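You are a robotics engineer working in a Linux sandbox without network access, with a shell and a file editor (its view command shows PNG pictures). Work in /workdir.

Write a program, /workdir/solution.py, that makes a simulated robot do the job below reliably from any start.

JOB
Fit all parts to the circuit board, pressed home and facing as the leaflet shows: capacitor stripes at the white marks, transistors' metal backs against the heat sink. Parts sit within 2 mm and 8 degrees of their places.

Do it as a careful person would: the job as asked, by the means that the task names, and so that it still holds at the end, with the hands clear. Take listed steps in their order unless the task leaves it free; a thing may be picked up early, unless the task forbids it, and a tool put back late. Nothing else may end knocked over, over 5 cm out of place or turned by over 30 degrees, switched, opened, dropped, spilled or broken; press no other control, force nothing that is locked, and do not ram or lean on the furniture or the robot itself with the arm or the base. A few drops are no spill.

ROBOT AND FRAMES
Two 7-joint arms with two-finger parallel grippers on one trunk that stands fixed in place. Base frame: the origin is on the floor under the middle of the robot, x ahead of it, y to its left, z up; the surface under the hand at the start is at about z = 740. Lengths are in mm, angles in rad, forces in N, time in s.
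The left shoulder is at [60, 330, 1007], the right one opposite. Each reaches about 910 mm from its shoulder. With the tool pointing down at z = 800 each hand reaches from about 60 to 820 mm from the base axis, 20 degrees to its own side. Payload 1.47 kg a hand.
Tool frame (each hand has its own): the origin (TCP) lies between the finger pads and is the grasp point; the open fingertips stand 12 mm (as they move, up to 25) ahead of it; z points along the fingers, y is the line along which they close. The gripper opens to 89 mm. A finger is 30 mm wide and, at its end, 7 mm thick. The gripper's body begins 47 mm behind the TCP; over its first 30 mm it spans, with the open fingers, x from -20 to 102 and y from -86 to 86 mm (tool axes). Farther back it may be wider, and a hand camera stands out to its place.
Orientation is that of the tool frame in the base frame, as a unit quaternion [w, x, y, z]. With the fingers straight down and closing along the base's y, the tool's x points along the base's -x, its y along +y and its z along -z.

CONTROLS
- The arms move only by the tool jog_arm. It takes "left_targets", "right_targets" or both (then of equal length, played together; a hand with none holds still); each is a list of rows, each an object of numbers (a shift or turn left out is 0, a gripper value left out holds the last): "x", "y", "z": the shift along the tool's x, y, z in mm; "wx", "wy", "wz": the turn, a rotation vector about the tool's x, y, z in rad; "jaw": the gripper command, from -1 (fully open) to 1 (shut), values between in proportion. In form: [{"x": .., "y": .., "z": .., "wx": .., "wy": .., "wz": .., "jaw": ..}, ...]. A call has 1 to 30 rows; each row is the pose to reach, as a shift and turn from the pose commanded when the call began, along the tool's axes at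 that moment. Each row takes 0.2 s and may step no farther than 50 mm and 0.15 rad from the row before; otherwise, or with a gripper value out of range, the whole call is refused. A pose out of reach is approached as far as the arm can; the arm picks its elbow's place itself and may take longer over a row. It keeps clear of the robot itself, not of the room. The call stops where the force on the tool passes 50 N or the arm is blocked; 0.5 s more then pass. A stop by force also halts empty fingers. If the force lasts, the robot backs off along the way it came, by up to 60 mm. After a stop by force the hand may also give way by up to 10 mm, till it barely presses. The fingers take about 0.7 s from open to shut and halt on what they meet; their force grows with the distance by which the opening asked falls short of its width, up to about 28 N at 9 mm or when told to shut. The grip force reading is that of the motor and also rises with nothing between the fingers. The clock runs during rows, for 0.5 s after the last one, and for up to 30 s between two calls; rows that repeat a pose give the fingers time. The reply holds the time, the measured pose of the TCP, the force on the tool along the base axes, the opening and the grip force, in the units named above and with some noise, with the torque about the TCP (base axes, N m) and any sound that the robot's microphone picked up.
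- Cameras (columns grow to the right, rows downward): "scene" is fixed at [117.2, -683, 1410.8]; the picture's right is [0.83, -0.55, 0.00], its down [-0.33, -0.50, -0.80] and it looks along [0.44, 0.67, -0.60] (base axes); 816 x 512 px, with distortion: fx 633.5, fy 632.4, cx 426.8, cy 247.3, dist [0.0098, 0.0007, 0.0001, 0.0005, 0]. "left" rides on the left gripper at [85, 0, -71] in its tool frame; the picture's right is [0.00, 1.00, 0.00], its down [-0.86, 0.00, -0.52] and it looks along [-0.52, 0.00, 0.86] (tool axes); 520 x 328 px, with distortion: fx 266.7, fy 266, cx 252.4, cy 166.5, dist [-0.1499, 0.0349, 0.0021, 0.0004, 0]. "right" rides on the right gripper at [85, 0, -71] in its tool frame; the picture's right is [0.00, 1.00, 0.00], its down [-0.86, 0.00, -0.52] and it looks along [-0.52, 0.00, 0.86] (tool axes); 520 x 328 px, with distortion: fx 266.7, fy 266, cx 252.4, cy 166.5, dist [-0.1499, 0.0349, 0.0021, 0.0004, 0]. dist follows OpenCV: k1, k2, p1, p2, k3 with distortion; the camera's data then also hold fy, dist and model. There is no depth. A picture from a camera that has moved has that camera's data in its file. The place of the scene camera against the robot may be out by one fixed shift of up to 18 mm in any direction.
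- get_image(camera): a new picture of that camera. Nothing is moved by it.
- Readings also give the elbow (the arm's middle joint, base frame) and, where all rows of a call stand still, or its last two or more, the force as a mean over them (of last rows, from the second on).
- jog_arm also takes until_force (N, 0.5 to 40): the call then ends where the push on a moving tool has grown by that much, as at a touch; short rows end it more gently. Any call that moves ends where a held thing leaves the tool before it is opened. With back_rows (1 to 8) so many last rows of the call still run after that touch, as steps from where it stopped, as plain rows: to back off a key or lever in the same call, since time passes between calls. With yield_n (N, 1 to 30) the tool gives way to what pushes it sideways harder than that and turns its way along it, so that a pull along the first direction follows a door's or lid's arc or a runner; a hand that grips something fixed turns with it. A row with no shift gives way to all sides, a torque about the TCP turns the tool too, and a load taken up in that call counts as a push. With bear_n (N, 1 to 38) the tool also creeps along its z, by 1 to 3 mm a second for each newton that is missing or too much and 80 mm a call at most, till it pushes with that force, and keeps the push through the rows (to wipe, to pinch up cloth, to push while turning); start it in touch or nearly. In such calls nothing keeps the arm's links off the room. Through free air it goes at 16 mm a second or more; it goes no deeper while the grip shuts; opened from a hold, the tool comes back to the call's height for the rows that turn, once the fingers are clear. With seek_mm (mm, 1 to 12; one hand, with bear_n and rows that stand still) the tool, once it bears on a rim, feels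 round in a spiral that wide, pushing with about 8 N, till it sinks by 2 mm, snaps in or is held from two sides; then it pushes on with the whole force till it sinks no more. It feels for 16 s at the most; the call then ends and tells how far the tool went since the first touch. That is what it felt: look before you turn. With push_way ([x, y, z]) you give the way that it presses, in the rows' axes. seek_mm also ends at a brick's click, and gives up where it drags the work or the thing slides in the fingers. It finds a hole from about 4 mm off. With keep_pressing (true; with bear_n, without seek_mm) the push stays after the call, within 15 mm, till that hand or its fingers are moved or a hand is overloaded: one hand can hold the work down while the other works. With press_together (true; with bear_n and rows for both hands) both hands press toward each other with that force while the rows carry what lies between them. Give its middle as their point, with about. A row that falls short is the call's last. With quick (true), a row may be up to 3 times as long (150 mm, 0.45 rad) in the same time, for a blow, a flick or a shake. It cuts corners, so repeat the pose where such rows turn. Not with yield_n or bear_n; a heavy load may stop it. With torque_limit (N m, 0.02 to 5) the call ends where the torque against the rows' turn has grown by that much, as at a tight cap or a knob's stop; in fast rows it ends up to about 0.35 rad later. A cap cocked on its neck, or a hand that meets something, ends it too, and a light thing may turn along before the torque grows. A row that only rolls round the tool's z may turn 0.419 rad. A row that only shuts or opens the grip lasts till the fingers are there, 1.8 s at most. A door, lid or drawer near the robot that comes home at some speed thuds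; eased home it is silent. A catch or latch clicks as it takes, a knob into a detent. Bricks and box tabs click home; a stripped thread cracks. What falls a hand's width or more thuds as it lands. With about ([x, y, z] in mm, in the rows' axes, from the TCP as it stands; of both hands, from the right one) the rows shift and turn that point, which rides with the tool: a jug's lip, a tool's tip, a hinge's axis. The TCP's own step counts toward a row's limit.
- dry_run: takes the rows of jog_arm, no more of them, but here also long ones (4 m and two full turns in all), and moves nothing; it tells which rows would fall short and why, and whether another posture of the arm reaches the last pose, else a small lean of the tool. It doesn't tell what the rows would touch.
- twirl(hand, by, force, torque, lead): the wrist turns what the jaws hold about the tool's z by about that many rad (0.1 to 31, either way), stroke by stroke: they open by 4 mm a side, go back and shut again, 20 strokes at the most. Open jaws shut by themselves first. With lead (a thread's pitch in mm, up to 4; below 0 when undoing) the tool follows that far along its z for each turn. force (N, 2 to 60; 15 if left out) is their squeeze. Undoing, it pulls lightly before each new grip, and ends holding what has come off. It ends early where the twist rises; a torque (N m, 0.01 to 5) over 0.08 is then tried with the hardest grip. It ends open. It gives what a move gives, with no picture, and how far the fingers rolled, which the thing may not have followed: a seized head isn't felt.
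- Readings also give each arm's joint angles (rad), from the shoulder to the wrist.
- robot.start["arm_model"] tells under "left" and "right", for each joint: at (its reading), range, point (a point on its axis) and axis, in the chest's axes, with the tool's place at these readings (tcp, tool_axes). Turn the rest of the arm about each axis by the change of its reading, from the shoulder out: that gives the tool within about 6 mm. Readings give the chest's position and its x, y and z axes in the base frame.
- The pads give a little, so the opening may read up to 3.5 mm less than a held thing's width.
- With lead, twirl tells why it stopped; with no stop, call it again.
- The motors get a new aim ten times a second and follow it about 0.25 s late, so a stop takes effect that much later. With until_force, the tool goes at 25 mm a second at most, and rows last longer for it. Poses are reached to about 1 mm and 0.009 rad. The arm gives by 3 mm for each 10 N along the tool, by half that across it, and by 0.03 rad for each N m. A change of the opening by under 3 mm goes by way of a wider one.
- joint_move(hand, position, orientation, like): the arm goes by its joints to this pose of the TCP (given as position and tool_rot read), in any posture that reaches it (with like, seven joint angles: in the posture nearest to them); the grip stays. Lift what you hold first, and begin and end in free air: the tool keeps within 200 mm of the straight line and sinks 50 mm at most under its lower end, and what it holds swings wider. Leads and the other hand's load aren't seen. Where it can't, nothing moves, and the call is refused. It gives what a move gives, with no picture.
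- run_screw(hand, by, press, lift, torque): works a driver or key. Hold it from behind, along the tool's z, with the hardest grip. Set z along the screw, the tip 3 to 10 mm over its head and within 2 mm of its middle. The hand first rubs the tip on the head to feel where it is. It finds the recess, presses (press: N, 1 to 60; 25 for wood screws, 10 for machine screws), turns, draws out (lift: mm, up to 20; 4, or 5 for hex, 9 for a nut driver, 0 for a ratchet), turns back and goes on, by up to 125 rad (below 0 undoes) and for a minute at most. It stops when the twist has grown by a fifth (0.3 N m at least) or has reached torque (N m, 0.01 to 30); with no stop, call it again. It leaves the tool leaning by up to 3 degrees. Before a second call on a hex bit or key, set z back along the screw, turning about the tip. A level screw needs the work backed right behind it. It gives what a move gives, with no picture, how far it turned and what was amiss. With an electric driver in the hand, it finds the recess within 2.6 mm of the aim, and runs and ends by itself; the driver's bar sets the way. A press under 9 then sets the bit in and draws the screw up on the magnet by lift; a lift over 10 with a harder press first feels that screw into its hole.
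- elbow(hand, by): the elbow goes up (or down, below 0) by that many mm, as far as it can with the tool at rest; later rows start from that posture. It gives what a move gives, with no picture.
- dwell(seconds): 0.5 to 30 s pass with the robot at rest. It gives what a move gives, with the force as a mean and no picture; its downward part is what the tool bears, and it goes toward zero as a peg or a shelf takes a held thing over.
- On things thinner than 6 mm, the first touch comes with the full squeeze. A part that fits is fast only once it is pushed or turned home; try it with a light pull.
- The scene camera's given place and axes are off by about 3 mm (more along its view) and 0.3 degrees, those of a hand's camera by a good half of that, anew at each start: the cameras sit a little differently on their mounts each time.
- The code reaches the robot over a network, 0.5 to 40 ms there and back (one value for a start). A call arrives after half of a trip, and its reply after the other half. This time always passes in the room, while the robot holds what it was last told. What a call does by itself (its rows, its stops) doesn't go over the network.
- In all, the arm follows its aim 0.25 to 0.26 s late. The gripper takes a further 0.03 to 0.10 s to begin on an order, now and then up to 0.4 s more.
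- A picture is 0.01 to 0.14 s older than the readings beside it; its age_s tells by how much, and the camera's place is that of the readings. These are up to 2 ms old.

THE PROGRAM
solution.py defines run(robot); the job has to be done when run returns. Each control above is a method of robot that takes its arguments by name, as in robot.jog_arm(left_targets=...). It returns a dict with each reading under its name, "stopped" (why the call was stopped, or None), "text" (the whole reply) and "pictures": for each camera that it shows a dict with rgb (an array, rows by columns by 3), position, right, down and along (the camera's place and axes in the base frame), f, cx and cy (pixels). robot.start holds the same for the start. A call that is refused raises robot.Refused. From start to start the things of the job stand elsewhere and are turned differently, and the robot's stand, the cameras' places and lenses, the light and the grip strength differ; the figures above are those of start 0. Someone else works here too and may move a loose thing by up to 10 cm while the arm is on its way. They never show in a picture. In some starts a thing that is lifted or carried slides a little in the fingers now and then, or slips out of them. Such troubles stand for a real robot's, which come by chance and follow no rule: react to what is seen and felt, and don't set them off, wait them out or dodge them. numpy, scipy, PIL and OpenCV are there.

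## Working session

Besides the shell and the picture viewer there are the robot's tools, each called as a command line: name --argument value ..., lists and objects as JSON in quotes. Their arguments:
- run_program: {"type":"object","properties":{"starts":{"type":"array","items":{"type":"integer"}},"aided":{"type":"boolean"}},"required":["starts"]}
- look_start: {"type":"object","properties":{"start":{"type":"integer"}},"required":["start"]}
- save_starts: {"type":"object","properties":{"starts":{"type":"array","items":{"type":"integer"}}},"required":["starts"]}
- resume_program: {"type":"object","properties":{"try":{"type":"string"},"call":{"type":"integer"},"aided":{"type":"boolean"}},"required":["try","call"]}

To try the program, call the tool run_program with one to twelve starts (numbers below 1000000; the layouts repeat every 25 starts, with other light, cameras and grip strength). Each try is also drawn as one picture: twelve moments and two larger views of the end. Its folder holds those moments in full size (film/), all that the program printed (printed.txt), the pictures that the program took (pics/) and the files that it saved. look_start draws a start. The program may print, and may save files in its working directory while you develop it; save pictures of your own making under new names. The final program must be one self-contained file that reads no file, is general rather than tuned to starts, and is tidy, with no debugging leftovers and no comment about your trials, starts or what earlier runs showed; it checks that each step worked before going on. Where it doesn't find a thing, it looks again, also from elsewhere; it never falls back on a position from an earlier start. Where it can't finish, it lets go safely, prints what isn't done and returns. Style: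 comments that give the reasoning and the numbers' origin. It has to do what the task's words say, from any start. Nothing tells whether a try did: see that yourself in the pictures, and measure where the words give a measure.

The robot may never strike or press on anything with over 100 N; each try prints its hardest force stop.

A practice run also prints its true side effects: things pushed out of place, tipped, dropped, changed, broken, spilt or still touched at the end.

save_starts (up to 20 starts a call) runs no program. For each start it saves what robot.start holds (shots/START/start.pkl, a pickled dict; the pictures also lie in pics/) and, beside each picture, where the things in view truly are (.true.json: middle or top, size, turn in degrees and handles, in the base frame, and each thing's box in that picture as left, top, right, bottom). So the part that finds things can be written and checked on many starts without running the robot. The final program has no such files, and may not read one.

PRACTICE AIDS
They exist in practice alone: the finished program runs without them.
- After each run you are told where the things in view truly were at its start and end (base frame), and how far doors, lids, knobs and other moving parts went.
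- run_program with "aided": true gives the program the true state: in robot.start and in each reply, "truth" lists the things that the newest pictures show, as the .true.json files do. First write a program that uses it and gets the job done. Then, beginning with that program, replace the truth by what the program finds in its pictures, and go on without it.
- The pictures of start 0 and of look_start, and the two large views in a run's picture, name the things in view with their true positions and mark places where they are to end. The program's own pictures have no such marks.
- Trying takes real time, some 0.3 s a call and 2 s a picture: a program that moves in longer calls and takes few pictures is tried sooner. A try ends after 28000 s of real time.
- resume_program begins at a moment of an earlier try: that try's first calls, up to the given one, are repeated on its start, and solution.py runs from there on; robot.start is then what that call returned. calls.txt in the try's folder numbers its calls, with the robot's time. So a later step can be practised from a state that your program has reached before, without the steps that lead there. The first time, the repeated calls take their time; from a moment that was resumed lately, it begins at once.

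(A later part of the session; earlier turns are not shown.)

```bash
cd /workdir; ls runs/021_start47; grep -n "#769\|#768" runs/021_start47/log.txt | cut -c1-900;  grep -n "#850\|#849" runs/021_start5/log.txt | cut -c1-900; cat dev/x_dev.py
```

```text
calls.txt
film
film.png
fits.pkl
log.txt
pics
pics.pkl
printed.txt
solution.py
states.pkl
382:  1321    #768 jog_arm right F [-0.6, -0.4, 0.0] w 8.9 [-49.7 -82.7  20.7] stopped in row 4 (right hand): FORCE
383:  1338    #769 jog_arm right F [-9.4, -13.0, 10.8] M [-0.51, 0.22, 0.19] 12 seek w 9.4 [-48.7 -81.8  12.5] 
406:  1458    #849 jog_arm left F [-0.6, 1.0, 0.6] w 8.8 [-49.7 -83.5  19.4] stopped in row 4 (left hand): FORCE
407:  1475    #850 jog_arm left F [-4.4, 0.4, 8.3] M [0.03, 0.17, -0.02] 12 seek w 9.2 [-50.2 -80.2  14.8] 


# ===== development logging =====
import pickle,time,traceback,os,sys
np.set_printoptions(suppress=True,precision=2,linewidth=200)
NAMES={'power transistor':'transistor','heat sink':'heat sink','capacitor':'capacitor','relay':'relay','choke coil':'choke','screw terminal':'terminal','yellow blade fuse':'yellow fuse','orange blade fuse':'orange fuse','logic card':'logic card'}
class D: log=None; truth=[]; n=0; cell=None; fits=[]; pics=[]; depth=0; t0=time.time(); setbacks=[]; stage=[]; counts={}
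def L(*a): print(f"{D.cell.readings['time_s']:6.0f}",' '*len(D.stage),*a,file=D.log,flush=True)
def terr(kind,T):
    c=(kind.corners.max(0)+kind.corners.min(0))/2; b=D.cell.right.base[:3,3]
    b0=np.r_[np.round((b[:2]-[45,11])/50)*50+[45,11],770.]
    ts=[t for t in D.truth if NAMES.get(t['name'])==kind.name]
    if not ts: return ''
    t=min(ts,key=lambda t:norm(apply(T,c)+b0-t['centre'])); best=None
    for W in kind.ways:
        R=(T@W)[:3,:3]@turn(-np.pi/2*Z)
        e=(np.degrees(np.arctan2(R[1,0],R[0,0]))-t['yaw']+180)%360-180,np.degrees(np.arccos(np.clip(R[2,2],-1,1)))-t['tilt']
        if best is None or abs(e[0])<abs(best[0]): best=e
    return f"ERR{(apply(T,c)+b0-t['centre']).round(1)} yaw{best[0]:.0f} tilt{best[1]:.0f}({t['tilt']})"
def fs(f): return f"q{f.quality:.2f} c{f.colour:.2f}{f.colours.round(1)} o{f.outline:.2f} lead{min(9999,getattr(f,'lead',0)):.0f}"
def dp(kind,A,B): return f"d{(apply(A,kind.middle)-apply(B,kind.middle)).round(1)} {np.degrees(angle(inv(A)@B)):.1f}deg"
def wrap(owner,name,before=None,after=None):
    g=globals(); f=getattr(owner,name) if owner else g[name]
    def w(*a,**k):
        if before: L(name,before(*a,**k))
        D.stage.append(name); D.counts[name]=D.counts.get(name,0)+1
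        try: r=f(*a,**k)
        except Setback as e:
            if not hasattr(e,'seen'): e.seen=1; L('SETBACK',e); D.setbacks.append(f"{D.now}@{D.cell.readings['time_s']:.0f} {name}: {e}")
            raise
        finally: D.stage.pop()
        if after:
            s=after(r,*a,**k)
            if s: L('=',name,s)
        return r
    setattr(owner,name,w) if owner else g.__setitem__(name,w)
D.now='survey'
def save_state(cell,tag):
    st=cell.robot.start
    with open('states.pkl','ab') as f: pickle.dump(dict(tag=tag,n=D.n,arms={a.side:(a.base,a.mount,a.balance,a.parked) for a in cell.arms},leaflet=cell.leaflet,unexplored=cell.unexplored,
        parts=[(p.kind.name,p.pose,p.home) for p in cell.parts],start={'arm_model':st['arm_model'],'chest axes':st['chest axes'],'chest position':st['chest position'],'pictures':{'scene':{'position':st['pictures']['scene']['position']}}},readings={k:v for k,v in cell.readings.items() if k not in('pictures','truth','arm_model')}),f)
def _fill(cell,kind,home):
    r=_fill2(cell,kind,home); save_state(cell,D.now); return r+f" call {D.n}"
def _fill2(cell,kind,home): D.now=f"{kind.name}{[id(h) for h in kind.homes].index(id(home))+1}"; return f"######## {D.now} cpu {time.process_time():.0f} real {time.time()-D.t0:.0f}"
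def gdesc(g): return f"w{g.width:.1f} cost{g.cost:.1f} z{g.pose[:3,2].round(1)} y{g.pose[:3,1].round(1)} tip{apply(g.pose,tip(g.width)*Z).round(1)}"
wrap(None,'fill',_fill)
wrap(Cell,'survey'); wrap(Cell,'look_at',lambda c,p,l:f"{p.kind.name} {p.middle.round()} z{p.pose[:3,2]}")
wrap(Cell,'next_part'); wrap(Cell,'search',lambda c,k,p,l:f'{k.name} {len(p)} pictures {l}'); wrap(Cell,'take_stock',None,lambda r,c,p:' '.join(['MISSING']+[k.name for k in c.kinds if len(k.homes)>sum(x.kind is k for x in c.parts)])); wrap(Plan,'best_pick'); wrap(Cell,'overview',lambda c,a,*s:a.side)
wrap(None,'find_leaflet',None,lambda r,p:f"{r[0][:3,3].round()} {r[1]:.2f}")
wrap(None,'locate',None,lambda r,k,*a,**kw:None if 'find_parts' in D.stage else 'none' if r is None else f"{k.name} {fs(r)} {dp(k,r.pose,kw['seeds'][0])} {terr(k,r.pose)}")
_FP=find_parts
def find_parts(*a,**k):
    g=_FP(*a,**k)
    while True:
        D.stage.append('find_parts')
        try: x=next(g,None)
        finally: D.stage.pop()
        if x is None: return
        L('found',f"{x.kind.name} {x.middle.round()} {terr(x.kind,x.pose)}"); yield x
_R=refine
def refine(kind,T,views,*a,**k):
    r=_R(kind,T,views,*a,**k)
    if D.stage[-1:]==['check_fitted']: L('there',fs(Fit(kind,*r)),dp(kind,r[0],T))
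    return r
wrap(None,'pick_up',lambda a,p,g:f"{a.side} {gdesc(g)} lean{np.degrees(lean(p.pose@g.pose)):.0f}")
wrap(None,'pull_free')
def _bm(r,*a):
    fx=[(t['centre'][:2],t['yaw']) for t in D.truth if 'fixt' in t['name']]; m=norm(apply(r[0],RING_POINTS)-RING_POINTS,axis=1).max()
    if m>2 and r[1]>0.25: D.setbacks.append(f"BOARD@{D.cell.readings['time_s']:.0f}{r[0][:2,3]}")
    return f"{r[0][:2,3]} {np.degrees(r[0][1,0]):.2f}deg m{m:.1f} v{r[1]:.2f} {D.stage[-1]} {fx}"
wrap(None,'board_movement',None,_bm)
wrap(None,'still_there',None,lambda r,*a:f"{r} {fs(D.lastfit)}")
wrap(None,'close_on',None,lambda r,a,T,w:f"width {a.width} of {w} off {(inv(T)@a.tool)[:3,3].round(1)}")
wrap(None,'inspect',lambda a:a.side,lambda r,a:terr(a.held.kind,a.tool@a.grip))
wrap(None,'fit_in_hand',None,lambda r,k,g,l,w,v:f"{fs(r)} {dp(k,r.pose,g)} w{w:.1f} y{r.pose[1,:3]}")
wrap(None,'hand_over',lambda a,g,P:f"from {a.side} {gdesc(g)} at {P[:3,3].round()}")
wrap(None,'press_home',lambda a,g:f"{a.side} lean{np.degrees(lean(g@inv(a.grip))):.0f}",lambda r,a,g:f"{r} {(inv(g)@a.tool@a.grip)[:3,3].round(1)} {np.degrees(angle(inv(g)@a.tool@a.grip)):.1f}deg")
for n in ('let_go','lay_down','recover','check_fitted','press_on'): wrap(None,n,lambda *a,**k:'')
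_F=Fit.__init__
def _fi(s,*a): _F(s,*a); D.lastfit=s
Fit.__init__=_fi
_V=View.__init__
def _vi(s,picture,*a,**k): _V(s,picture,*a,**k); s.made=(picture.n,a,k)
View.__init__=_vi
_B=best_fit
def best_fit(kind,T,views,*a,**k):
    r=_B(kind,T,views,*a,**k)
    if 'find_parts' not in D.stage:
        with open('fits.pkl','ab') as f: pickle.dump(dict(kind=kind.name,now=D.now,stage=list(D.stage),t=D.cell.readings['time_s'],seed=(a[0][0] if len(a[0]) else T[0]),views=[v.made for v in views],pose=r.pose,text=fs(r),widths=[a.width for a in D.cell.arms],truth=D.truth),f)
    return r
def _photo(self):
    r=D.cell.robot.get_image(camera=self.side); D.n+=1; p=Picture(r['pictures'][self.side],self); p.n=D.n
    old=[t for t in D.truth if not any(u['name']==t['name'] and (norm(np.subtract(u['centre'],t['centre']))<12) for u in r.get('truth',[]))]
    D.truth=(old if D.now=='survey' else [])+list(r.get('truth',[]))
    with open('pics.pkl','ab') as f: pickle.dump(dict(n=D.n,side=self.side,shot={k:v for k,v in p.shot.items() if k!='rgb'},hands=p.hands,tool=self.tool,base=self.base,mount=self.mount,balance=self.balance,stage=list(D.stage),now=D.now,truth=r.get('truth',[])),f)
    return p
Arm.photograph=_photo
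_C=Cell.command
LIMIT=3600; REAL=5400
def _cmd(self,name,**k):
    if self.readings['time_s']>LIMIT or time.time()-D.t0>REAL: raise RuntimeError('too long')
    try: r=_C(self,name,**k)
    except NoWay as e: L('REFUSED',name,str(e)[:170],*([getattr(self,k['hand']).joints,np.array(k['like']),bool(getattr(self,k['hand']).held)] if 'like' in k else [])); raise
    except Setback:
        D.n+=1; r=self.readings; L(f"#{D.n}",name,'DROP',[g.round() for g in self.gone.values()],[a.width for a in self.arms],str(r['stopped'])[:60]); raise
    except self.robot.Refused as e: L('REFUSED',name,str(e)[:170],*([getattr(self,k['hand']).joints,np.array(k['like']),bool(getattr(self,k['hand']).held)] if 'like' in k else [])); raise
    D.n+=1; s='left' if 'left_targets' in k or k.get('hand')=='left' else 'right'
    if name=='joint_move' and abs(np.array(r[s+'_joint angles'])-k['like']).max()>0.4: L('POSTURE',s,np.array(r[s+'_joint angles']),np.array(k['like'])); D.setbacks.append('POSTURE')
    heard=[l for l in r['text'].split('\n') if 'heard' in l]
    if r['stopped'] or heard or D.stage[-1:] in(['press_home'],['press_on']) or 'bear_n' in k:
        a=getattr(self,s); L(f"#{D.n}",name,s,'F',r[s+'_force'],*(['M',r[s+'_moment'],k.get('bear_n'),'seek'*('seek_mm' in k)] if 'bear_n' in k else []),'w',a.width,(a.tool@a.grip)[:3,3].round(1) if a.held else a.tool[:3,3].round(1),*heard,str(r['stopped'] or '').replace('the force on the tool changed by as much as was asked; the commanded pose now lies on the row\'s line, as far along as the tool got','FORCE')[:260])
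    return r
Cell.command=_cmd
_I=Cell.__init__
def _ci(s,robot): _I(s,robot); D.cell=s
Cell.__init__=_ci
_run=run
STATE=None
def resumed(robot):
    import base64
    S=pickle.loads(base64.b64decode(STATE)); robot.start={**S['readings'],**S['start']}; D.n=S['n']
    def survey(cell):
        K={k.name:k for k in cell.kinds}; cell.bench=np.r_[BENCH,ROOM]; cell.leaflet=S['leaflet']; cell.unexplored=S['unexplored']
        for a in cell.arms: b,m,a.balance,a.parked=S['arms'][a.side]; a.set_frames(b,m)
        for name,T,home in S['parts']:
            p=Part(K[name],T); cell.parts.append(p)
            if home is not None: p.home=[h for h in K[name].homes if np.allclose(h,home)][0]
    Cell.survey=survey
    global fill; f=fill; left=[STOP_AFTER]
    def fill(cell,kind,home):
        if any(p.home is home for p in cell.parts) or left[0]<=0: return None
        left[0]-=1; return f(cell,kind,home)
def run(robot):
    D.log=open('log.txt','w')
    if STATE: resumed(robot)
    try: _run(robot)
    except Exception: print(traceback.format_exc()[-900:]); print(traceback.format_exc(),file=D.log,flush=True)
    import resource
    print('sim',round(D.cell.readings['time_s']),'real',round(time.time()-D.t0),'cpu',round(time.process_time()),'MB',resource.getrusage(0).ru_maxrss//1024,'calls',D.n,'insp',D.counts.get('inspect'),'|',' | '.join(D.setbacks)[:900])
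```

```bash
cd /workdir; python3 dev/pr.py 021 yello orang logic relay | cut -c1-260; python3 dev/pr.py 020 yello orang  | cut -c1-260
```

```text
== 021_start27
842 relay1 l1: F@17.4 seek12(11s 0,0,0)@13.4sank b11(2s -1,1,11)@13.3 b18(2s -3,1,17)@10.1SNAP True [ 0.8 0.8 -0.4] 2.1deg
1268 yello1 r29: F@18.8 seek12(12s 1,0,0)@12.2sank b11(2s -1,-1,10)@11.8 b18(2s -1,-2,17)@8.9SNAP True [-0.9 -0.1 -1.6] 7.8deg
1429 orang1 r0: F@17.4 seek12(12s 0,-1,0)@11.3SNAPsank True [-1.6 -0.2 0.8] 0.5deg
1520 logic1 l1: F@15.2 seek12(5s 1,0,0)@9.3sank b11(2s -1,1,11)@9.4 b18(2s -2,0,16)@9.2 b25(2s -1,0,25)@9.2 b32(2s 1,0,31)@9.1 F@9.3 F@9.4 True [0.1 1 0.9] 5.2deg
== 021_start3
866 relay1 r1: F@17. seek12(17s 3,0,4)@13.4 b11(2s 0,-2,10)@13.1 b18(2s -1,-1,17)@10.3SNAP True [-0.4 1.1 -0.2] 0.4deg
1912 yello1 r1: F@19.4 seek12(11s 0,0,-1)@10.8SNAPsank True [-1.7 0.6 0.3] 1.0deg
2035 orang1 l0: F@17.8 seek12(17s 1,-3,8)@11.5 b11(2s 1,0,11)@11.4 b18(2s 0,0,18)@9.6SNAP True [ 0.4 -0.5 -0.9] 0.9deg
2138 logic1 l1: F@17.1 seek12(3s 0,-1,0)@10.7SNAPsank True [ 0.7 -1.3 2.2] 3.6deg
== 021_start31
849 relay1 l1: F@18.9 seek12(18s -2,2,10)@12.8 b11(2s 0,-1,11)@12.8 b18(2s 0,2,18)@10.8SNAP True [0.6 0.4 0.3] 1.1deg
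1464 yello1 r26: F@19.7 seek12(5s 2,-1,0)@14.6sank b11(2s 0,0,9)@10.9SNAP True [0.3 0.4 0.4] 2.2deg
1588 orang1 l1: F@19.6 seek12(13s 0,-1,1)@10.6SNAPsank True [0 0.6 0.1] 0.4deg
1676 logic1 l0: F@15.4 seek12(6s 0,-1,0)@10.6sank b11(3s -2,2,12)@10.6 b18(2s -1,-1,17)@10.6 b25(2s 0,0,24)@10.5 b32(2s -1,1,32)@10.2 F@10.5 F@10.4 True [0.6 0.1 1.9] 4.3deg
== 021_start34
925 relay1 r16: F@17. seek12(17s 3,2,4)@11.6 b11(2s 1,0,11)@11.1SNAP True [1.7 0.3 0.6] 0.8deg
1374 yello1 r1: F@17. seek12(15s 0,-1,0)@9.2SNAPsank True [-0 -0.3 -1.3] 0.6deg
1530 orang1 l0: F@20.8 seek12(16s 1,-1,0)@11.8sank b11(2s 0,1,9)@11.2SNAP True [ 0.5 -0.6 0.7] 0.2deg
1630 logic1 l1: F@15.3 seek12(11s 0,0,0)@9.7SNAPsank True [-0.9 -0.9 1.2] 2.1deg
== 021_start36
1208 relay1 l1: F@20.5 seek12(17s 3,2,4)@14.6 b11(2s 0,2,11)@14.4 b18(2s 0,1,18)@11.6SNAP True [-1.7 -3.7 1.1] 1.2deg
1658 yello1 r0: F@20.9 seek12(17s 0,0,7)@11.7 b11(2s -1,-1,10)@11.SNAP True [1 1.9 0.5] 1.2deg
1786 orang1 l1: F@18.3 seek12(18s -5,-6,8)@10.7 b11(2s -4,-1,12)@10.1SNAP True [ 0.8 -1 -0.4] 0.8deg
1881 logic1 l0: F@14.1 seek12(10s -1,0,0)@8.9sank b11(2s -2,0,12)@9. b18(2s -1,1,20)@8.9 b25(2s 0,1,26)@8.9 b32(2s 0,0,32)@8.9 F@9. F@9. True [0.1 2.4 0.5] 2.8deg
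== 021_start38
1197 relay1 l0: F@17.1 seek12(17s -2,0,7)@12. b11(2s -1,0,11)@11.9 b18(2s -2,0,18)@10.7SNAP True [-0.2 -0.3 0.2] 0.3deg
1786 yello1 l1: F@17.3 seek12(16s 1,-1,0)@9.9sank b11(2s -2,1,11)@9.4 b18(2s 1,0,17)@9.SNAP True [-0.2 -2 -1.5] 1.6deg
1923 orang1 l16: F@18.8 seek12(17s -4,2,10)@12.2 b11(2s 0,-1,12)@11.8 b18(3s -1,0,18)@10.6SNAP True [1.5 0.7 0.1] 2.0deg
2027 logic1 l1: F@15. seek12(6s 1,-2,0)@9.8SNAPsank True [ 0.1 -0.6 1.3] 1.9deg
== 021_start47
840 relay1 l45: F@17.2 seek12(17s -3,-5,8)@13.3 b11(3s -4,-1,12)@12.8 b18(2s -1,0,17)@11.3 b25(2s 0,-1,24)@11.2 b32(2s -1,0,31)@10.6 F@10.5SNAP F@10.8 True [0.3 0.6 0.3] 7.1deg
1311 yello1 r1: F@20.7 seek12(17s -9,-13,11)@12.5 b11(2s -1,-3,9)@11.2 b18(3s -1,-1,18)@10.5 b25(2s 0,0,24)@10.4 b32(2s 2,0,30)@10.3 F@10.4 F@10.6 True [1.2 1.3 0.1] 3.4deg
2557 orang1 l0: F@20.7 seek12(17s -1,-2,6)@18.8 False [13.8 -3.4 52.1] 1.8deg
2604 orang1 l1: F@18.6 seek12(12s 2,-1,9)@17.8 False [-13.5 -2.7 53.2] 0.4deg
2646 orang1 l2: F@20.2 seek12(17s 2,0,6)@19.4 False [-2.6 -5 52.3] 0.6deg
2694 orang1 l1: F@19.3 seek12(17s 1,0,8)@18.2 False [-1.7 -4.5 52.2] 0.1deg
2830 orang1 l2: F@16.9 seek12(15s 1,0,-1)@11.4sank b11(2s -2,1,11)@9.6SNAP True [ 0.2 1.1 -0.9] 1.9deg
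2916 logic1 l0: F@15.3 seek12(6s 1,-1,-1)@10.6sank b11(2s 0,0,9)@10.5 b18(2s -1,1,18)@10.4 b25(2s -2,1,26)@10.3 b32(3s 0,0,32)@10.3 F@10.4 F@10.5 True [-0.3 2 2 ] 2.5deg
== 021_start48
860 relay1 r2: F@19. seek12(17s 1,-1,7)@12.3 b11(2s 0,-1,11)@12.3 b18(2s -1,-1,17)@9.9SNAP True [ 1.6 -0.5 -0.6] 0.4deg
1344 yello1 r1: F@18.2 seek12(16s 1,1,1)@11.6sank b11(2s -1,-2,11)@10.3SNAP True [ 1.8 -1 -0.2] 1.0deg
1473 orang1 l0: F@18.1 seek12(17s 0,0,1)@10.2SNAPsank True [-1.8 -0.6 -0.3] 0.6deg
1575 logic1 l0: F@14.8 seek12(8s 0,0,0)@9.6SNAPsank True [-0.1 -0.3 1.1] 1.8deg
== 021_start49
1321 relay1 l15: False [-0.6 0.3 52.5] 0.3deg
1346 relay1 l13: F@18.3 seek12(17s 1,-3,6)@13.2 b11(2s 0,0,11)@13.2 b18(2s -2,1,19)@11.7SNAP True [ 1.2 -0.5 1.2] 2.1deg
1848 yello1 l12: F@20.7 seek12(12s -1,0,0)@13.5sank b11(2s -1,1,11)@11.5SNAP True [-1.1 -1.1 1 ] 1.1deg
1973 orang1 l0: F@17.8 seek12(17s 0,0,11)@9.SNAP True [-1.3 -0.7 -1.5] 1.0deg
2151 logic1 r1: F@13.2 seek12(5s -1,0,0)@7.3sank b11(2s -1,0,11)@7.3 b18(2s -1,0,18)@7.2 b25(2s -2,-3,26)@1.2 b32(2s -1,0,32)@0.6 F@0.9 F@1. True [ 0.8 4.3 -7.5] 1.9deg
== 021_start5
831 relay1 l3: F@18.7 seek12(17s -1,1,10)@14. b11(2s 0,1,10)@14. b18(2s -2,2,17)@9.9SNAP True [ 0.1 0.9 -0.6] 1.1deg
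1451 yello1 l1: F@19.4 seek12(17s -4,0,8)@14.8 b11(2s -2,-1,11)@13.4 b18(2s -2,0,15)@11.7 b25(3s -2,0,24)@8.9 b32(2s 0,0,29)@2.9 F@3.1 F@3.1 True [-1.9 0.7 -7.4] 2.1deg
2017 orang1 l0: F@19.3 seek12(4s 0,1,2)@10.2sank b11(2s 0,0,10)@8.5 b18(2s 0,1,18)@8.3 b25(2s -2,0,23)@8. b32(2s -1,-1,28)@1.3 F@1.6 False [ 5.7 -4.1 51.2] 1.8deg
2060 orang1 l1: F@19.9 seek12(3s 0,1,1)@10.7sank b11(2s 0,1,10)@10.5 b18(2s -1,0,18)@9.9 b25(2s 0,1,24)@8.4 b32(2s -1,1,33)@8. F@8.4 False [ 6.2 -3.8 52.5] 1.6deg
2106 orang1 l1: F@19.5 seek12(5s 1,0,1)@10.4sank b11(2s -1,1,11)@9.9 b18(2s -2,2,19)@8.7 b25(2s 2,-1,23)@8.7 b32(2s 0,0,32)@8.7 F@9. False [ 5 -4 52.1] 1.8deg
2151 orang1 l3: F@19.3 seek12(2s 0,0,2)@10.5sank b11(2s -1,1,12)@9.9 b18(2s -1,0,17)@9.9 b25(3s -1,1,23)@7.4 b32(2s -1,0,30)@6.9 F@7.3 False [ 5.5 -2.3 53.1] 2.1deg
2388 orang1 r14: F@20.2 seek12(15s -2,2,6)@9.4 b11(2s -1,0,10)@9.3 b18(3s -1,0,18)@9.1 b25(2s 0,-1,24)@8. b32(2s -3,0,27)@-8.4 F@-8.4 False [ 9.3 5.4 51.6] 2.9deg
2530 orang1 l0: F@21.5 seek12(5s -1,0,1)@12.3sank b11(2s 0,1,11)@10.4 b18(3s -1,1,16)@10.4 b25(2s 1,1,26)@10.2 b32(2s 0,1,30)@5.5 F@5.8 False [11.7 -3.8 52.9] 2.6deg
2574 orang1 l2: F@21.5 seek12(10s 1,1,1)@19.6sank False [-4.8 0.3 53.6] 1.9deg
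2612 orang1 l1: F@19. seek12(15s 1,0,-1)@10.5sank b11(2s 0,1,10)@9.9SNAP True [ 0.7 -0.6 -0.6] 0.9deg
2714 logic1 l1: F@13.8 seek12(5s 0,0,1)@9.sank b11(2s -1,0,11)@9.1 b18(2s -2,1,18)@9. b25(3s -2,0,24)@9. b32(2s 0,0,31)@8.9 F@9. F@9. True [-0.9 0.5 0.5] 3.6deg
== 020_start1
1581 yello1 r0: F@19.3 seek12(7s 0,0,0)@13.9sank b11(2s -2,-1,11)@13.6 b18(3s -2,-1,16)@9.8SNAP True [-0.6 0.6 -0.7] 0.9deg
1744 orang1 r0: F@17.5 seek12(12s -1,0,0)@9.9SNAPsank True [-1.8 -0.1 -0.6] 1.8deg
== 020_start11
== 020_start13
== 020_start14
1431 yello1 l32: F@20.6 seek12(6s 0,0,-1)@15.4sank b11(2s -2,2,9)@15.6 b18(2s -1,1,17)@11.6SNAP True [0.5 0.8 1.1] 3.6deg
1566 orang1 l1: F@17.6 seek12(14s 0,0,0)@10.SNAPsank True [ 1.1 0.6 -0.5] 0.7deg
== 020_start15
2288 yello1 l19: F@19.5 seek12(15s 0,-2,0)@12.2SNAPsank True [ 0.7 -0.6 1.7] 2.4deg
2617 orang1 r0: F@19.2 seek12(9s 1,0,0)@8.4sank b11(2s -2,0,11)@8.2 b18(3s -2,0,19)@8.3 b25(2s -1,-1,24)@2.4 b32(2s 0,-2,32)@2.4 F@2.5 F@2.6 True [-1.4 -0.4 -7.9] 2.8deg
== 020_start16
1433 yello1 r0: F@20.2 seek12(12s 2,1,0)@13.1sank b11(2s -2,-1,10)@11.1SNAP True [-2.5 0.1 0.6] 0.8deg
1565 orang1 l1: F@17.7 seek12(14s 1,-1,1)@11.1sank b11(2s -2,2,11)@10.3SNAP True [ 2.2 0.3 -0.2] 1.3deg
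== 020_start17
1328 yello1 r0: F@18.8 seek12(10s 2,0,-1)@10.SNAPsank True [-0.2 -2 -0.5] 0.6deg
1445 orang1 l0: F@18.6 seek12(12s 0,-1,1)@10.6sank b11(2s -2,1,12)@9.4SNAP True [ 0.1 1.2 -1.1] 0.6deg
== 020_start18
1622 yello1 r1: F@19.6 seek12(4s 0,0,1)@14.2sank b11(2s -1,-1,10)@12.3 b18(2s -3,0,18)@10.3SNAP True [ 1.5 -1.5 -0.2] 0.4deg
1748 orang1 l0: F@19.5 seek12(11s 0,0,1)@10.3SNAPsank True [ 1.1 -1.7 -0.2] 1.7deg
== 020_start19
1506 yello1 l0: F@18.5 seek12(16s 1,-1,0)@10.9SNAPsank True [-1.1 -0.1 0.4] 1.1deg
1643 orang1 r1: F@17.7 seek12(10s 1,0,0)@11.3SNAPsank True [-0.7 0.2 0.8] 0.8deg
== 020_start20
1335 yello1 l28: F@20.4 seek12(17s -6,-6,7)@11.1 b11(3s -1,0,10)@9.8SNAP True [ 0.6 0.7 -0.7] 2.9deg
1515 orang1 r0: F@17.2 seek12(18s 2,0,0)@9.5SNAPsank True [-2.6 -1 -1 ] 1.5deg
== 020_start21
1440 yello1 r14: F@18.3 seek12(16s 0,0,0)@10.1SNAPsank True [ 0.5 -1.4 -0.4] 1.9deg
1575 orang1 l0: F@19.3 seek12(15s 0,0,0)@9.9SNAPsank True [ 1 1 -0.6] 0.4deg
== 020_start8
1384 yello1 r30: F@19.8 seek12(8s 0,1,0)@10.7SNAPsank True [0 0.1 0.2] 4.6deg
1505 orang1 l30: F@20.3 seek12(14s 1,0,-2)@10.8SNAPsank True [-0 0.5 0.3] 0.3deg
```

```bash
cd /workdir; python3 dev/pr.py 021 trans heat capac choke termi screw | sed 's/(\([0-9]*s\) [-0-9,]*)/(\1)/g; s/b\([0-9]*\)([0-9]s)/b\1/g' | cut -c1-170 | head -150
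```

```text
== 021_start27
149 trans1 l0: F@8. seek12(5s)@-0.1SNAPsank True [ 0.6 0.9 -0.1] 0.7deg
218 trans2 l5: F@5.6 seek12(3s)@-0.2SNAPsank True [ 0.4 -0.5 -0.2] 0.6deg
289 trans3 l1: F@7.5 seek12(3s)@1.3SNAPsank True [0.5 0.2 1.3] 0.3deg
357 trans4 l5: F@7. seek12(3s)@1.5SNAPsank True [0.4 0.4 1.5] 0.2deg
453 heat 1 r15: F@7.1 seek12(8s)@0.9sank b11@0.5 b18@-1.2SNAP True [-1.7 1.7 -1.2] 2.0deg
581 capac1 l0: F@7. seek12(16s)@-2.7SNAPsank True [ 0.1 1.7 -2.7] 4.4deg
711 capac2 l1: F@6.3 seek12(3s)@0.8SNAPsank True [ 0.9 -0.2 0.8] 0.2deg
773 capac3 r17: F@6.3 seek12(6s)@-0.6SNAPsank True [-1.4 0.1 -0.6] 2.4deg
976 choke1 r0: F@5.3 seek12(2s)@0.1SNAPsank True [-1.2 0.5 0.1] 0.6deg
1092 termi1 r1: F@6.1 seek12(3s)@1.2SNAPsank True [-0.7 0.1 1.2] 0.3deg
1193 termi2 r13: F@2.8 seek12(2s)@-2.1SNAPsank True [ 0 0.3 -2.1] 0.3deg
== 021_start3
126 trans1 l1: F@8.5 seek12(7s)@0.3SNAPsank True [1.5 0.5 0.3] 1.2deg
200 trans2 l0: F@6.6 seek12(3s)@0.1SNAPsank True [ 1.1 -0.5 0.1] 0.2deg
272 trans3 l4: F@9. seek12(3s)@0.7SNAPsank True [ 1 -0.2 0.7] 1.0deg
346 trans4 l15: F@8.7 seek12(3s)@1.4SNAPsank True [ 1.5 -0.2 1.4] 0.2deg
490 heat 1 r2: F@6.5 seek12(6s)@-0.1SNAPsank True [-0.4 0.7 -0.1] 0.4deg
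603 capac1 l1: F@7.5 seek12(8s)@0.2SNAPsank True [0.8 0.4 0.2] 1.3deg
672 capac2 r16: F@7.7 seek12(4s)@1.4SNAPsank True [0.1 1.5 1.4] 1.3deg
792 capac3 l1: F@6.8 seek12(9s)@0.7sank b11@-0.6SNAP True [-0.4 -2.7 -0.6] 3.4deg
990 choke1 r3: F@6.7 seek12(3s)@1.6SNAPsank True [0.2 1.3 1.6] 0.4deg
1146 termi1 r1: F@7.3 seek12(3s)@2.1SNAPsank True [0.5 1 2.1] 0.3deg
1768 termi2 l2: F@7.4 seek12(3s)@2.3SNAPsank True [-0.8 -0.9 2.3] 0.3deg
== 021_start31
137 trans1 l0: F@9.2 seek12(3s)@1.SNAPsank True [0.7 0.8 1 ] 0.2deg
199 trans2 l2: F@9.6 seek12(3s)@3.4SNAPsank True [1.2 0.5 3.4] 0.7deg
269 trans3 l1: F@7.6 seek12(2s)@1.4SNAPsank True [1.3 0.6 1.4] 0.4deg
340 trans4 l5: F@9.3 seek12(4s)@1.8SNAPsank True [1.2 0.8 1.8] 0.2deg
412 heat 1 l1: F@13.2 F@14.7 True [ 1.1 -0.1 14.7] 0.3deg
556 capac1 l1: F@8.7 seek12(11s)@1.2SNAPsank True [ 1 -2 1.2] 2.1deg
668 capac2 l0: F@9. seek12(7s)@2.SNAPsank True [ 1.3 -2.4 2 ] 0.8deg
773 capac3 l0: F@7.1 seek12(3s)@1.1SNAPsank True [0.8 0.1 1.1] 0.4deg
956 choke1 r29: F@5.8 seek12(5s)@-0.5SNAPsank True [ 0.7 0.7 -0.5] 1.0deg
1290 termi1 r16: F@8.8 seek12(8s)@1.9SNAPsank True [-1.9 0.1 1.9] 0.7deg
1389 termi2 r17: F@8.3 seek12(7s)@2.5SNAPsank True [-2.3 0 2.5] 1.4deg
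== 021_start34
140 trans1 l2: F@7.9 seek12(3s)@0.6SNAPsank True [-0.6 -0.8 0.6] 0.6deg
201 trans2 l2: F@9.2 seek12(3s)@1.1SNAPsank True [-0.4 -0.3 1.1] 0.2deg
271 trans3 l1: F@9.3 seek12(3s)@3.2SNAPsank True [-0.6 -0.4 3.2] 0.2deg
341 trans4 l1: F@9.1 seek12(5s)@1.3SNAPsank True [-0.6 -0.4 1.3] 0.7deg
420 heat 1 l0: F@9. seek12(3s)@2.1SNAPsank True [-0.3 -0.6 2.1] 0.9deg
567 capac1 r1: F@6.2 seek12(6s)@0.3SNAPsank True [ 1.6 -0.5 0.3] 2.6deg
680 capac2 l2: F@7.9 seek12(17s)@-0.5sank b11@-0.8SNAP True [-2.4 -3.1 -0.8] 3.4deg
857 capac3 l1: F@8.1 seek12(5s)@0.8SNAPsank True [-0.4 -1.2 0.8] 2.0deg
1054 choke1 r15: F@6.9 seek12(3s)@-0.2SNAPsank True [ 0.7 1.1 -0.2] 0.5deg
1162 termi1 r0: F@6.7 seek12(3s)@-0.1SNAPsank True [ 0.8 0.7 -0.1] 1.2deg
1271 termi2 r1: F@5. seek12(3s)@0.1SNAPsank True [0.8 0.6 0.1] 0.4deg
== 021_start36
116 trans1 l2: F@7.7 seek12(3s)@1.4SNAPsank True [ 1.2 -0.2 1.4] 0.3deg
172 trans2 l5: F@6.6 seek12(3s)@1.2SNAPsank True [ 0.4 -0.1 1.2] 0.4deg
239 trans3 l4: F@9.5 seek12(3s)@1.2SNAPsank True [ 0.9 -0.5 1.2] 0.2deg
311 trans4 l4: F@7.7 seek12(3s)@2.3SNAPsank True [0.7 0.3 2.3] 0.3deg
424 heat 1 r0: F@9.9 seek12(4s)@1.1SNAPsank True [0 1.5 1.1] 0.2deg
569 capac1 l0: F@8.3 seek12(4s)@1.8SNAPsank True [ 0.8 -1.1 1.8] 1.0deg
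674 capac2 l1: F@8.8 seek12(4s)@1.SNAPsank True [ 0.1 -0.1 1 ] 0.8deg
1340 choke1 l27: F@6. seek12(3s)@0.9SNAPsank True [0.5 0 0.9] 1.0deg
1444 termi1 r1: F@6.4 seek12(2s)@1.SNAPsank True [-0.4 1.4 1 ] 0.2deg
1547 termi2 r16: F@8.3 seek12(3s)@2.4SNAPsank True [0.6 1.6 2.4] 0.8deg
2024 capac3 r3: F@6.7 seek12(9s)@0.5SNAPsank True [-4.3 -0.6 0.5] 3.7deg
== 021_start38
348 trans1 r1: F@7.1 seek12(3s)@1.3SNAPsank True [1.3 0 1.3] 0.3deg
418 trans2 l1: F@8.1 seek12(3s)@2.SNAPsank True [ 0.2 -0.5 2 ] 0.2deg
480 trans3 l1: F@8.3 seek12(3s)@2.1SNAPsank True [ 0.9 -0.7 2.1] 0.2deg
664 trans4 r2: F@7.6 seek12(3s)@1.2SNAPsank True [ 1.9 -0.2 1.2] 0.2deg
769 heat 1 r1: F@9.1 seek12(6s)@1.8sank b11@1.1SNAP True [0.7 3.1 1.1] 0.8deg
911 capac1 r2: F@6.5 seek12(6s)@-0.SNAPsank True [ 1 1.4 -0 ] 1.0deg
985 capac2 r2: F@6.8 seek12(7s)@0.8SNAPsank True [ 1.5 -0.1 0.8] 1.1deg
1094 capac3 l0: F@8.4 seek12(5s)@0.8SNAPsank True [ 0.8 -0.9 0.8] 1.3deg
1452 choke1 r16: F@7.7 seek12(6s)@0.7SNAPsank True [3 0.6 0.7] 0.5deg
1562 termi1 r1: F@6.3 seek12(3s)@1.2SNAPsank True [0.4 0.5 1.2] 0.3deg
1675 termi2 r1: F@7.5 seek12(3s)@1.6SNAPsank True [0.5 0.4 1.6] 0.5deg
== 021_start47
143 trans1 l18: F@8. seek12(3s)@2.SNAPsank True [0.5 0.6 2 ] 0.7deg
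205 trans2 l16: F@6.3 seek12(3s)@0.2SNAPsank True [0.8 0.3 0.2] 0.3deg
265 trans3 l15: F@9. seek12(7s)@1.1SNAPsank True [0.7 1.3 1.1] 1.5deg
337 trans4 l19: F@8. seek12(3s)@1.8SNAPsank True [1.1 0.7 1.8] 0.5deg
394 heat 1 l15: F@7.2 seek12(6s)@1.sank b11@1. b18@-0.4SNAP True [-0.1 0.7 -0.4] 1.3deg
514 capac1 l31: F@7.7 seek12(2s)@0.3SNAPsank True [ 1.5 -0.8 0.3] 3.0deg
655 capac2 r14: F@7.9 seek12(4s)@0.9SNAPsank True [0.6 1.3 0.9] 1.7deg
720 capac3 r17: F@4.1 seek12(8s)@-1.6SNAPsank True [-2.2 -1 -1.6] 3.4deg
984 choke1 l0: F@6.7 seek12(5s)@0.4SNAPsank True [-0.1 1.8 0.4] 1.0deg
1091 termi1 r14: F@2.2 seek12(3s)@-2.6SNAPsank True [ 0.3 0.3 -2.6] 0.4deg
1198 termi2 r16: F@5.4 seek12(7s)@-0.7SNAPsank True [-1.7 0.1 -0.7] 1.2deg
== 021_start48
122 trans1 l2: F@8.2 seek12(3s)@1.8SNAPsank True [-0.3 -0.6 1.8] 0.2deg
194 trans2 l13: F@9.8 seek12(3s)@1.8SNAPsank True [-0.3 -0.9 1.8] 0.4deg
259 trans3 l16: F@8.1 seek12(3s)@0.5SNAPsank True [-0.3 -0.4 0.5] 0.4deg
336 trans4 l15: F@10. seek12(6s)@1.2SNAPsank True [-0.1 -0.1 1.2] 1.7deg
470 heat 1 r0: F@9.3 seek12(4s)@0.9SNAPsank True [ 1.1 -0.4 0.9] 0.7deg
567 capac1 l1: F@8.4 seek12(5s)@1.2SNAPsank True [0.9 0.3 1.2] 2.0deg
666 capac2 l1: F@8.5 seek12(5s)@1.SNAPsank True [-0.4 0.8 1 ] 1.0deg
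782 capac3 l0: F@8.5 seek12(9s)@2.8sank b11@0.4SNAP True [-0.9 -1.3 0.4] 1.0deg
987 choke1 r1: F@4.3 seek12(2s)@0.3SNAPsank True [0.9 0.3 0.3] 0.6deg
1086 termi1 r0: F@7.2 seek12(3s)@1.7SNAPsank True [ 0.6 -0.4 1.7] 0.4deg
1193 termi2 r2: F@6.3 seek12(3s)@0.6SNAPsank True [0.3 0.1 0.6] 0.1deg
== 021_start49
133 trans1 l2: F@7.6 seek12(3s)@1.3SNAPsank True [-0.4 -0.2 1.3] 0.5deg
201 trans2 l1: F@7.6 seek12(3s)@-0.5SNAPsank True [-0.2 0.1 -0.5] 0.1deg
352 trans3 r14: F@6.9 seek12(3s)@0.SNAPsank True [1 0.5 0 ] 1.3deg
415 trans4 l3: F@7.2 seek12(3s)@1.3SNAPsank True [ 0.2 -0.5 1.3] 0.1deg
478 heat 1 l0: F@8.1 seek12(4s)@3.2SNAPsank True [ 0.6 -0.4 3.2] 0.2deg
663 capac1 l0: F@8. seek12(6s)@1.5SNAPsank True [-1 0.4 1.5] 2.8deg
768 capac2 l1: F@6.8 seek12(6s)@-0.6SNAPsank True [ 0.1 -0.4 -0.6] 1.3deg
1482 choke1 r15: F@6.8 seek12(3s)@1.5SNAPsank True [-0.1 -1.8 1.5] 1.4deg
1655 termi1 r15: F@5.3 seek12(3s)@0.3SNAPsank True [0.3 1.4 0.3] 0.8deg
1751 termi2 l1: F@6.1 seek12(3s)@1.2SNAPsank True [ 0.6 -0.4 1.2] 1.1deg
2564 capac3 r2: F@7.3 seek12(14s)@-2.7SNAPsank True [-0.1 2.5 -2.7] 2.6deg
== 021_start5
116 trans1 l0: F@6.2 seek12(3s)@0.2SNAPsank True [0.3 0.7 0.2] 0.5deg
269 trans3 l1: F@5.8 seek12(3s)@-0.3SNAPsank True [ 0.3 0.7 -0.3] 0.4deg
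343 trans4 l2: F@7.2 seek12(2s)@1.SNAPsank True [0.2 0 1 ] 0.5deg
414 heat 1 l0: F@6.3 seek12(4s)@-0.4sank b11@-1.6SNAP True [ 0 0.9 -1.6] 0.3deg
488 capac1 r1: F@5.6 seek12(7s)@-0.3SNAPsank True [-1 -1.2 -0.3] 3.2deg
600 capac2 l3: F@5. seek12(18s)@-1.3SNAPsank True [ 0.3 -0.1 -1.3] 3.8deg
761 capac3 r0: F@7.9 F@7.9 seek12(7s)@0.4SNAPsank True [-0.7 -1.1 0.4] 4.1deg
1112 choke1 l43: F@5.7 seek12(3s)@0.5SNAPsank True [0.3 0.5 0.5] 0.7deg
1224 termi1 r1: F@6.2 seek12(7s)@-0.8SNAPsank True [-1.2 -0.9 -0.8] 1.4deg
1330 termi2 r1: F@3.7 seek12(5s)@-2.4SNAPsank True [ 0.1 -1.2 -2.4] 0.5deg
```

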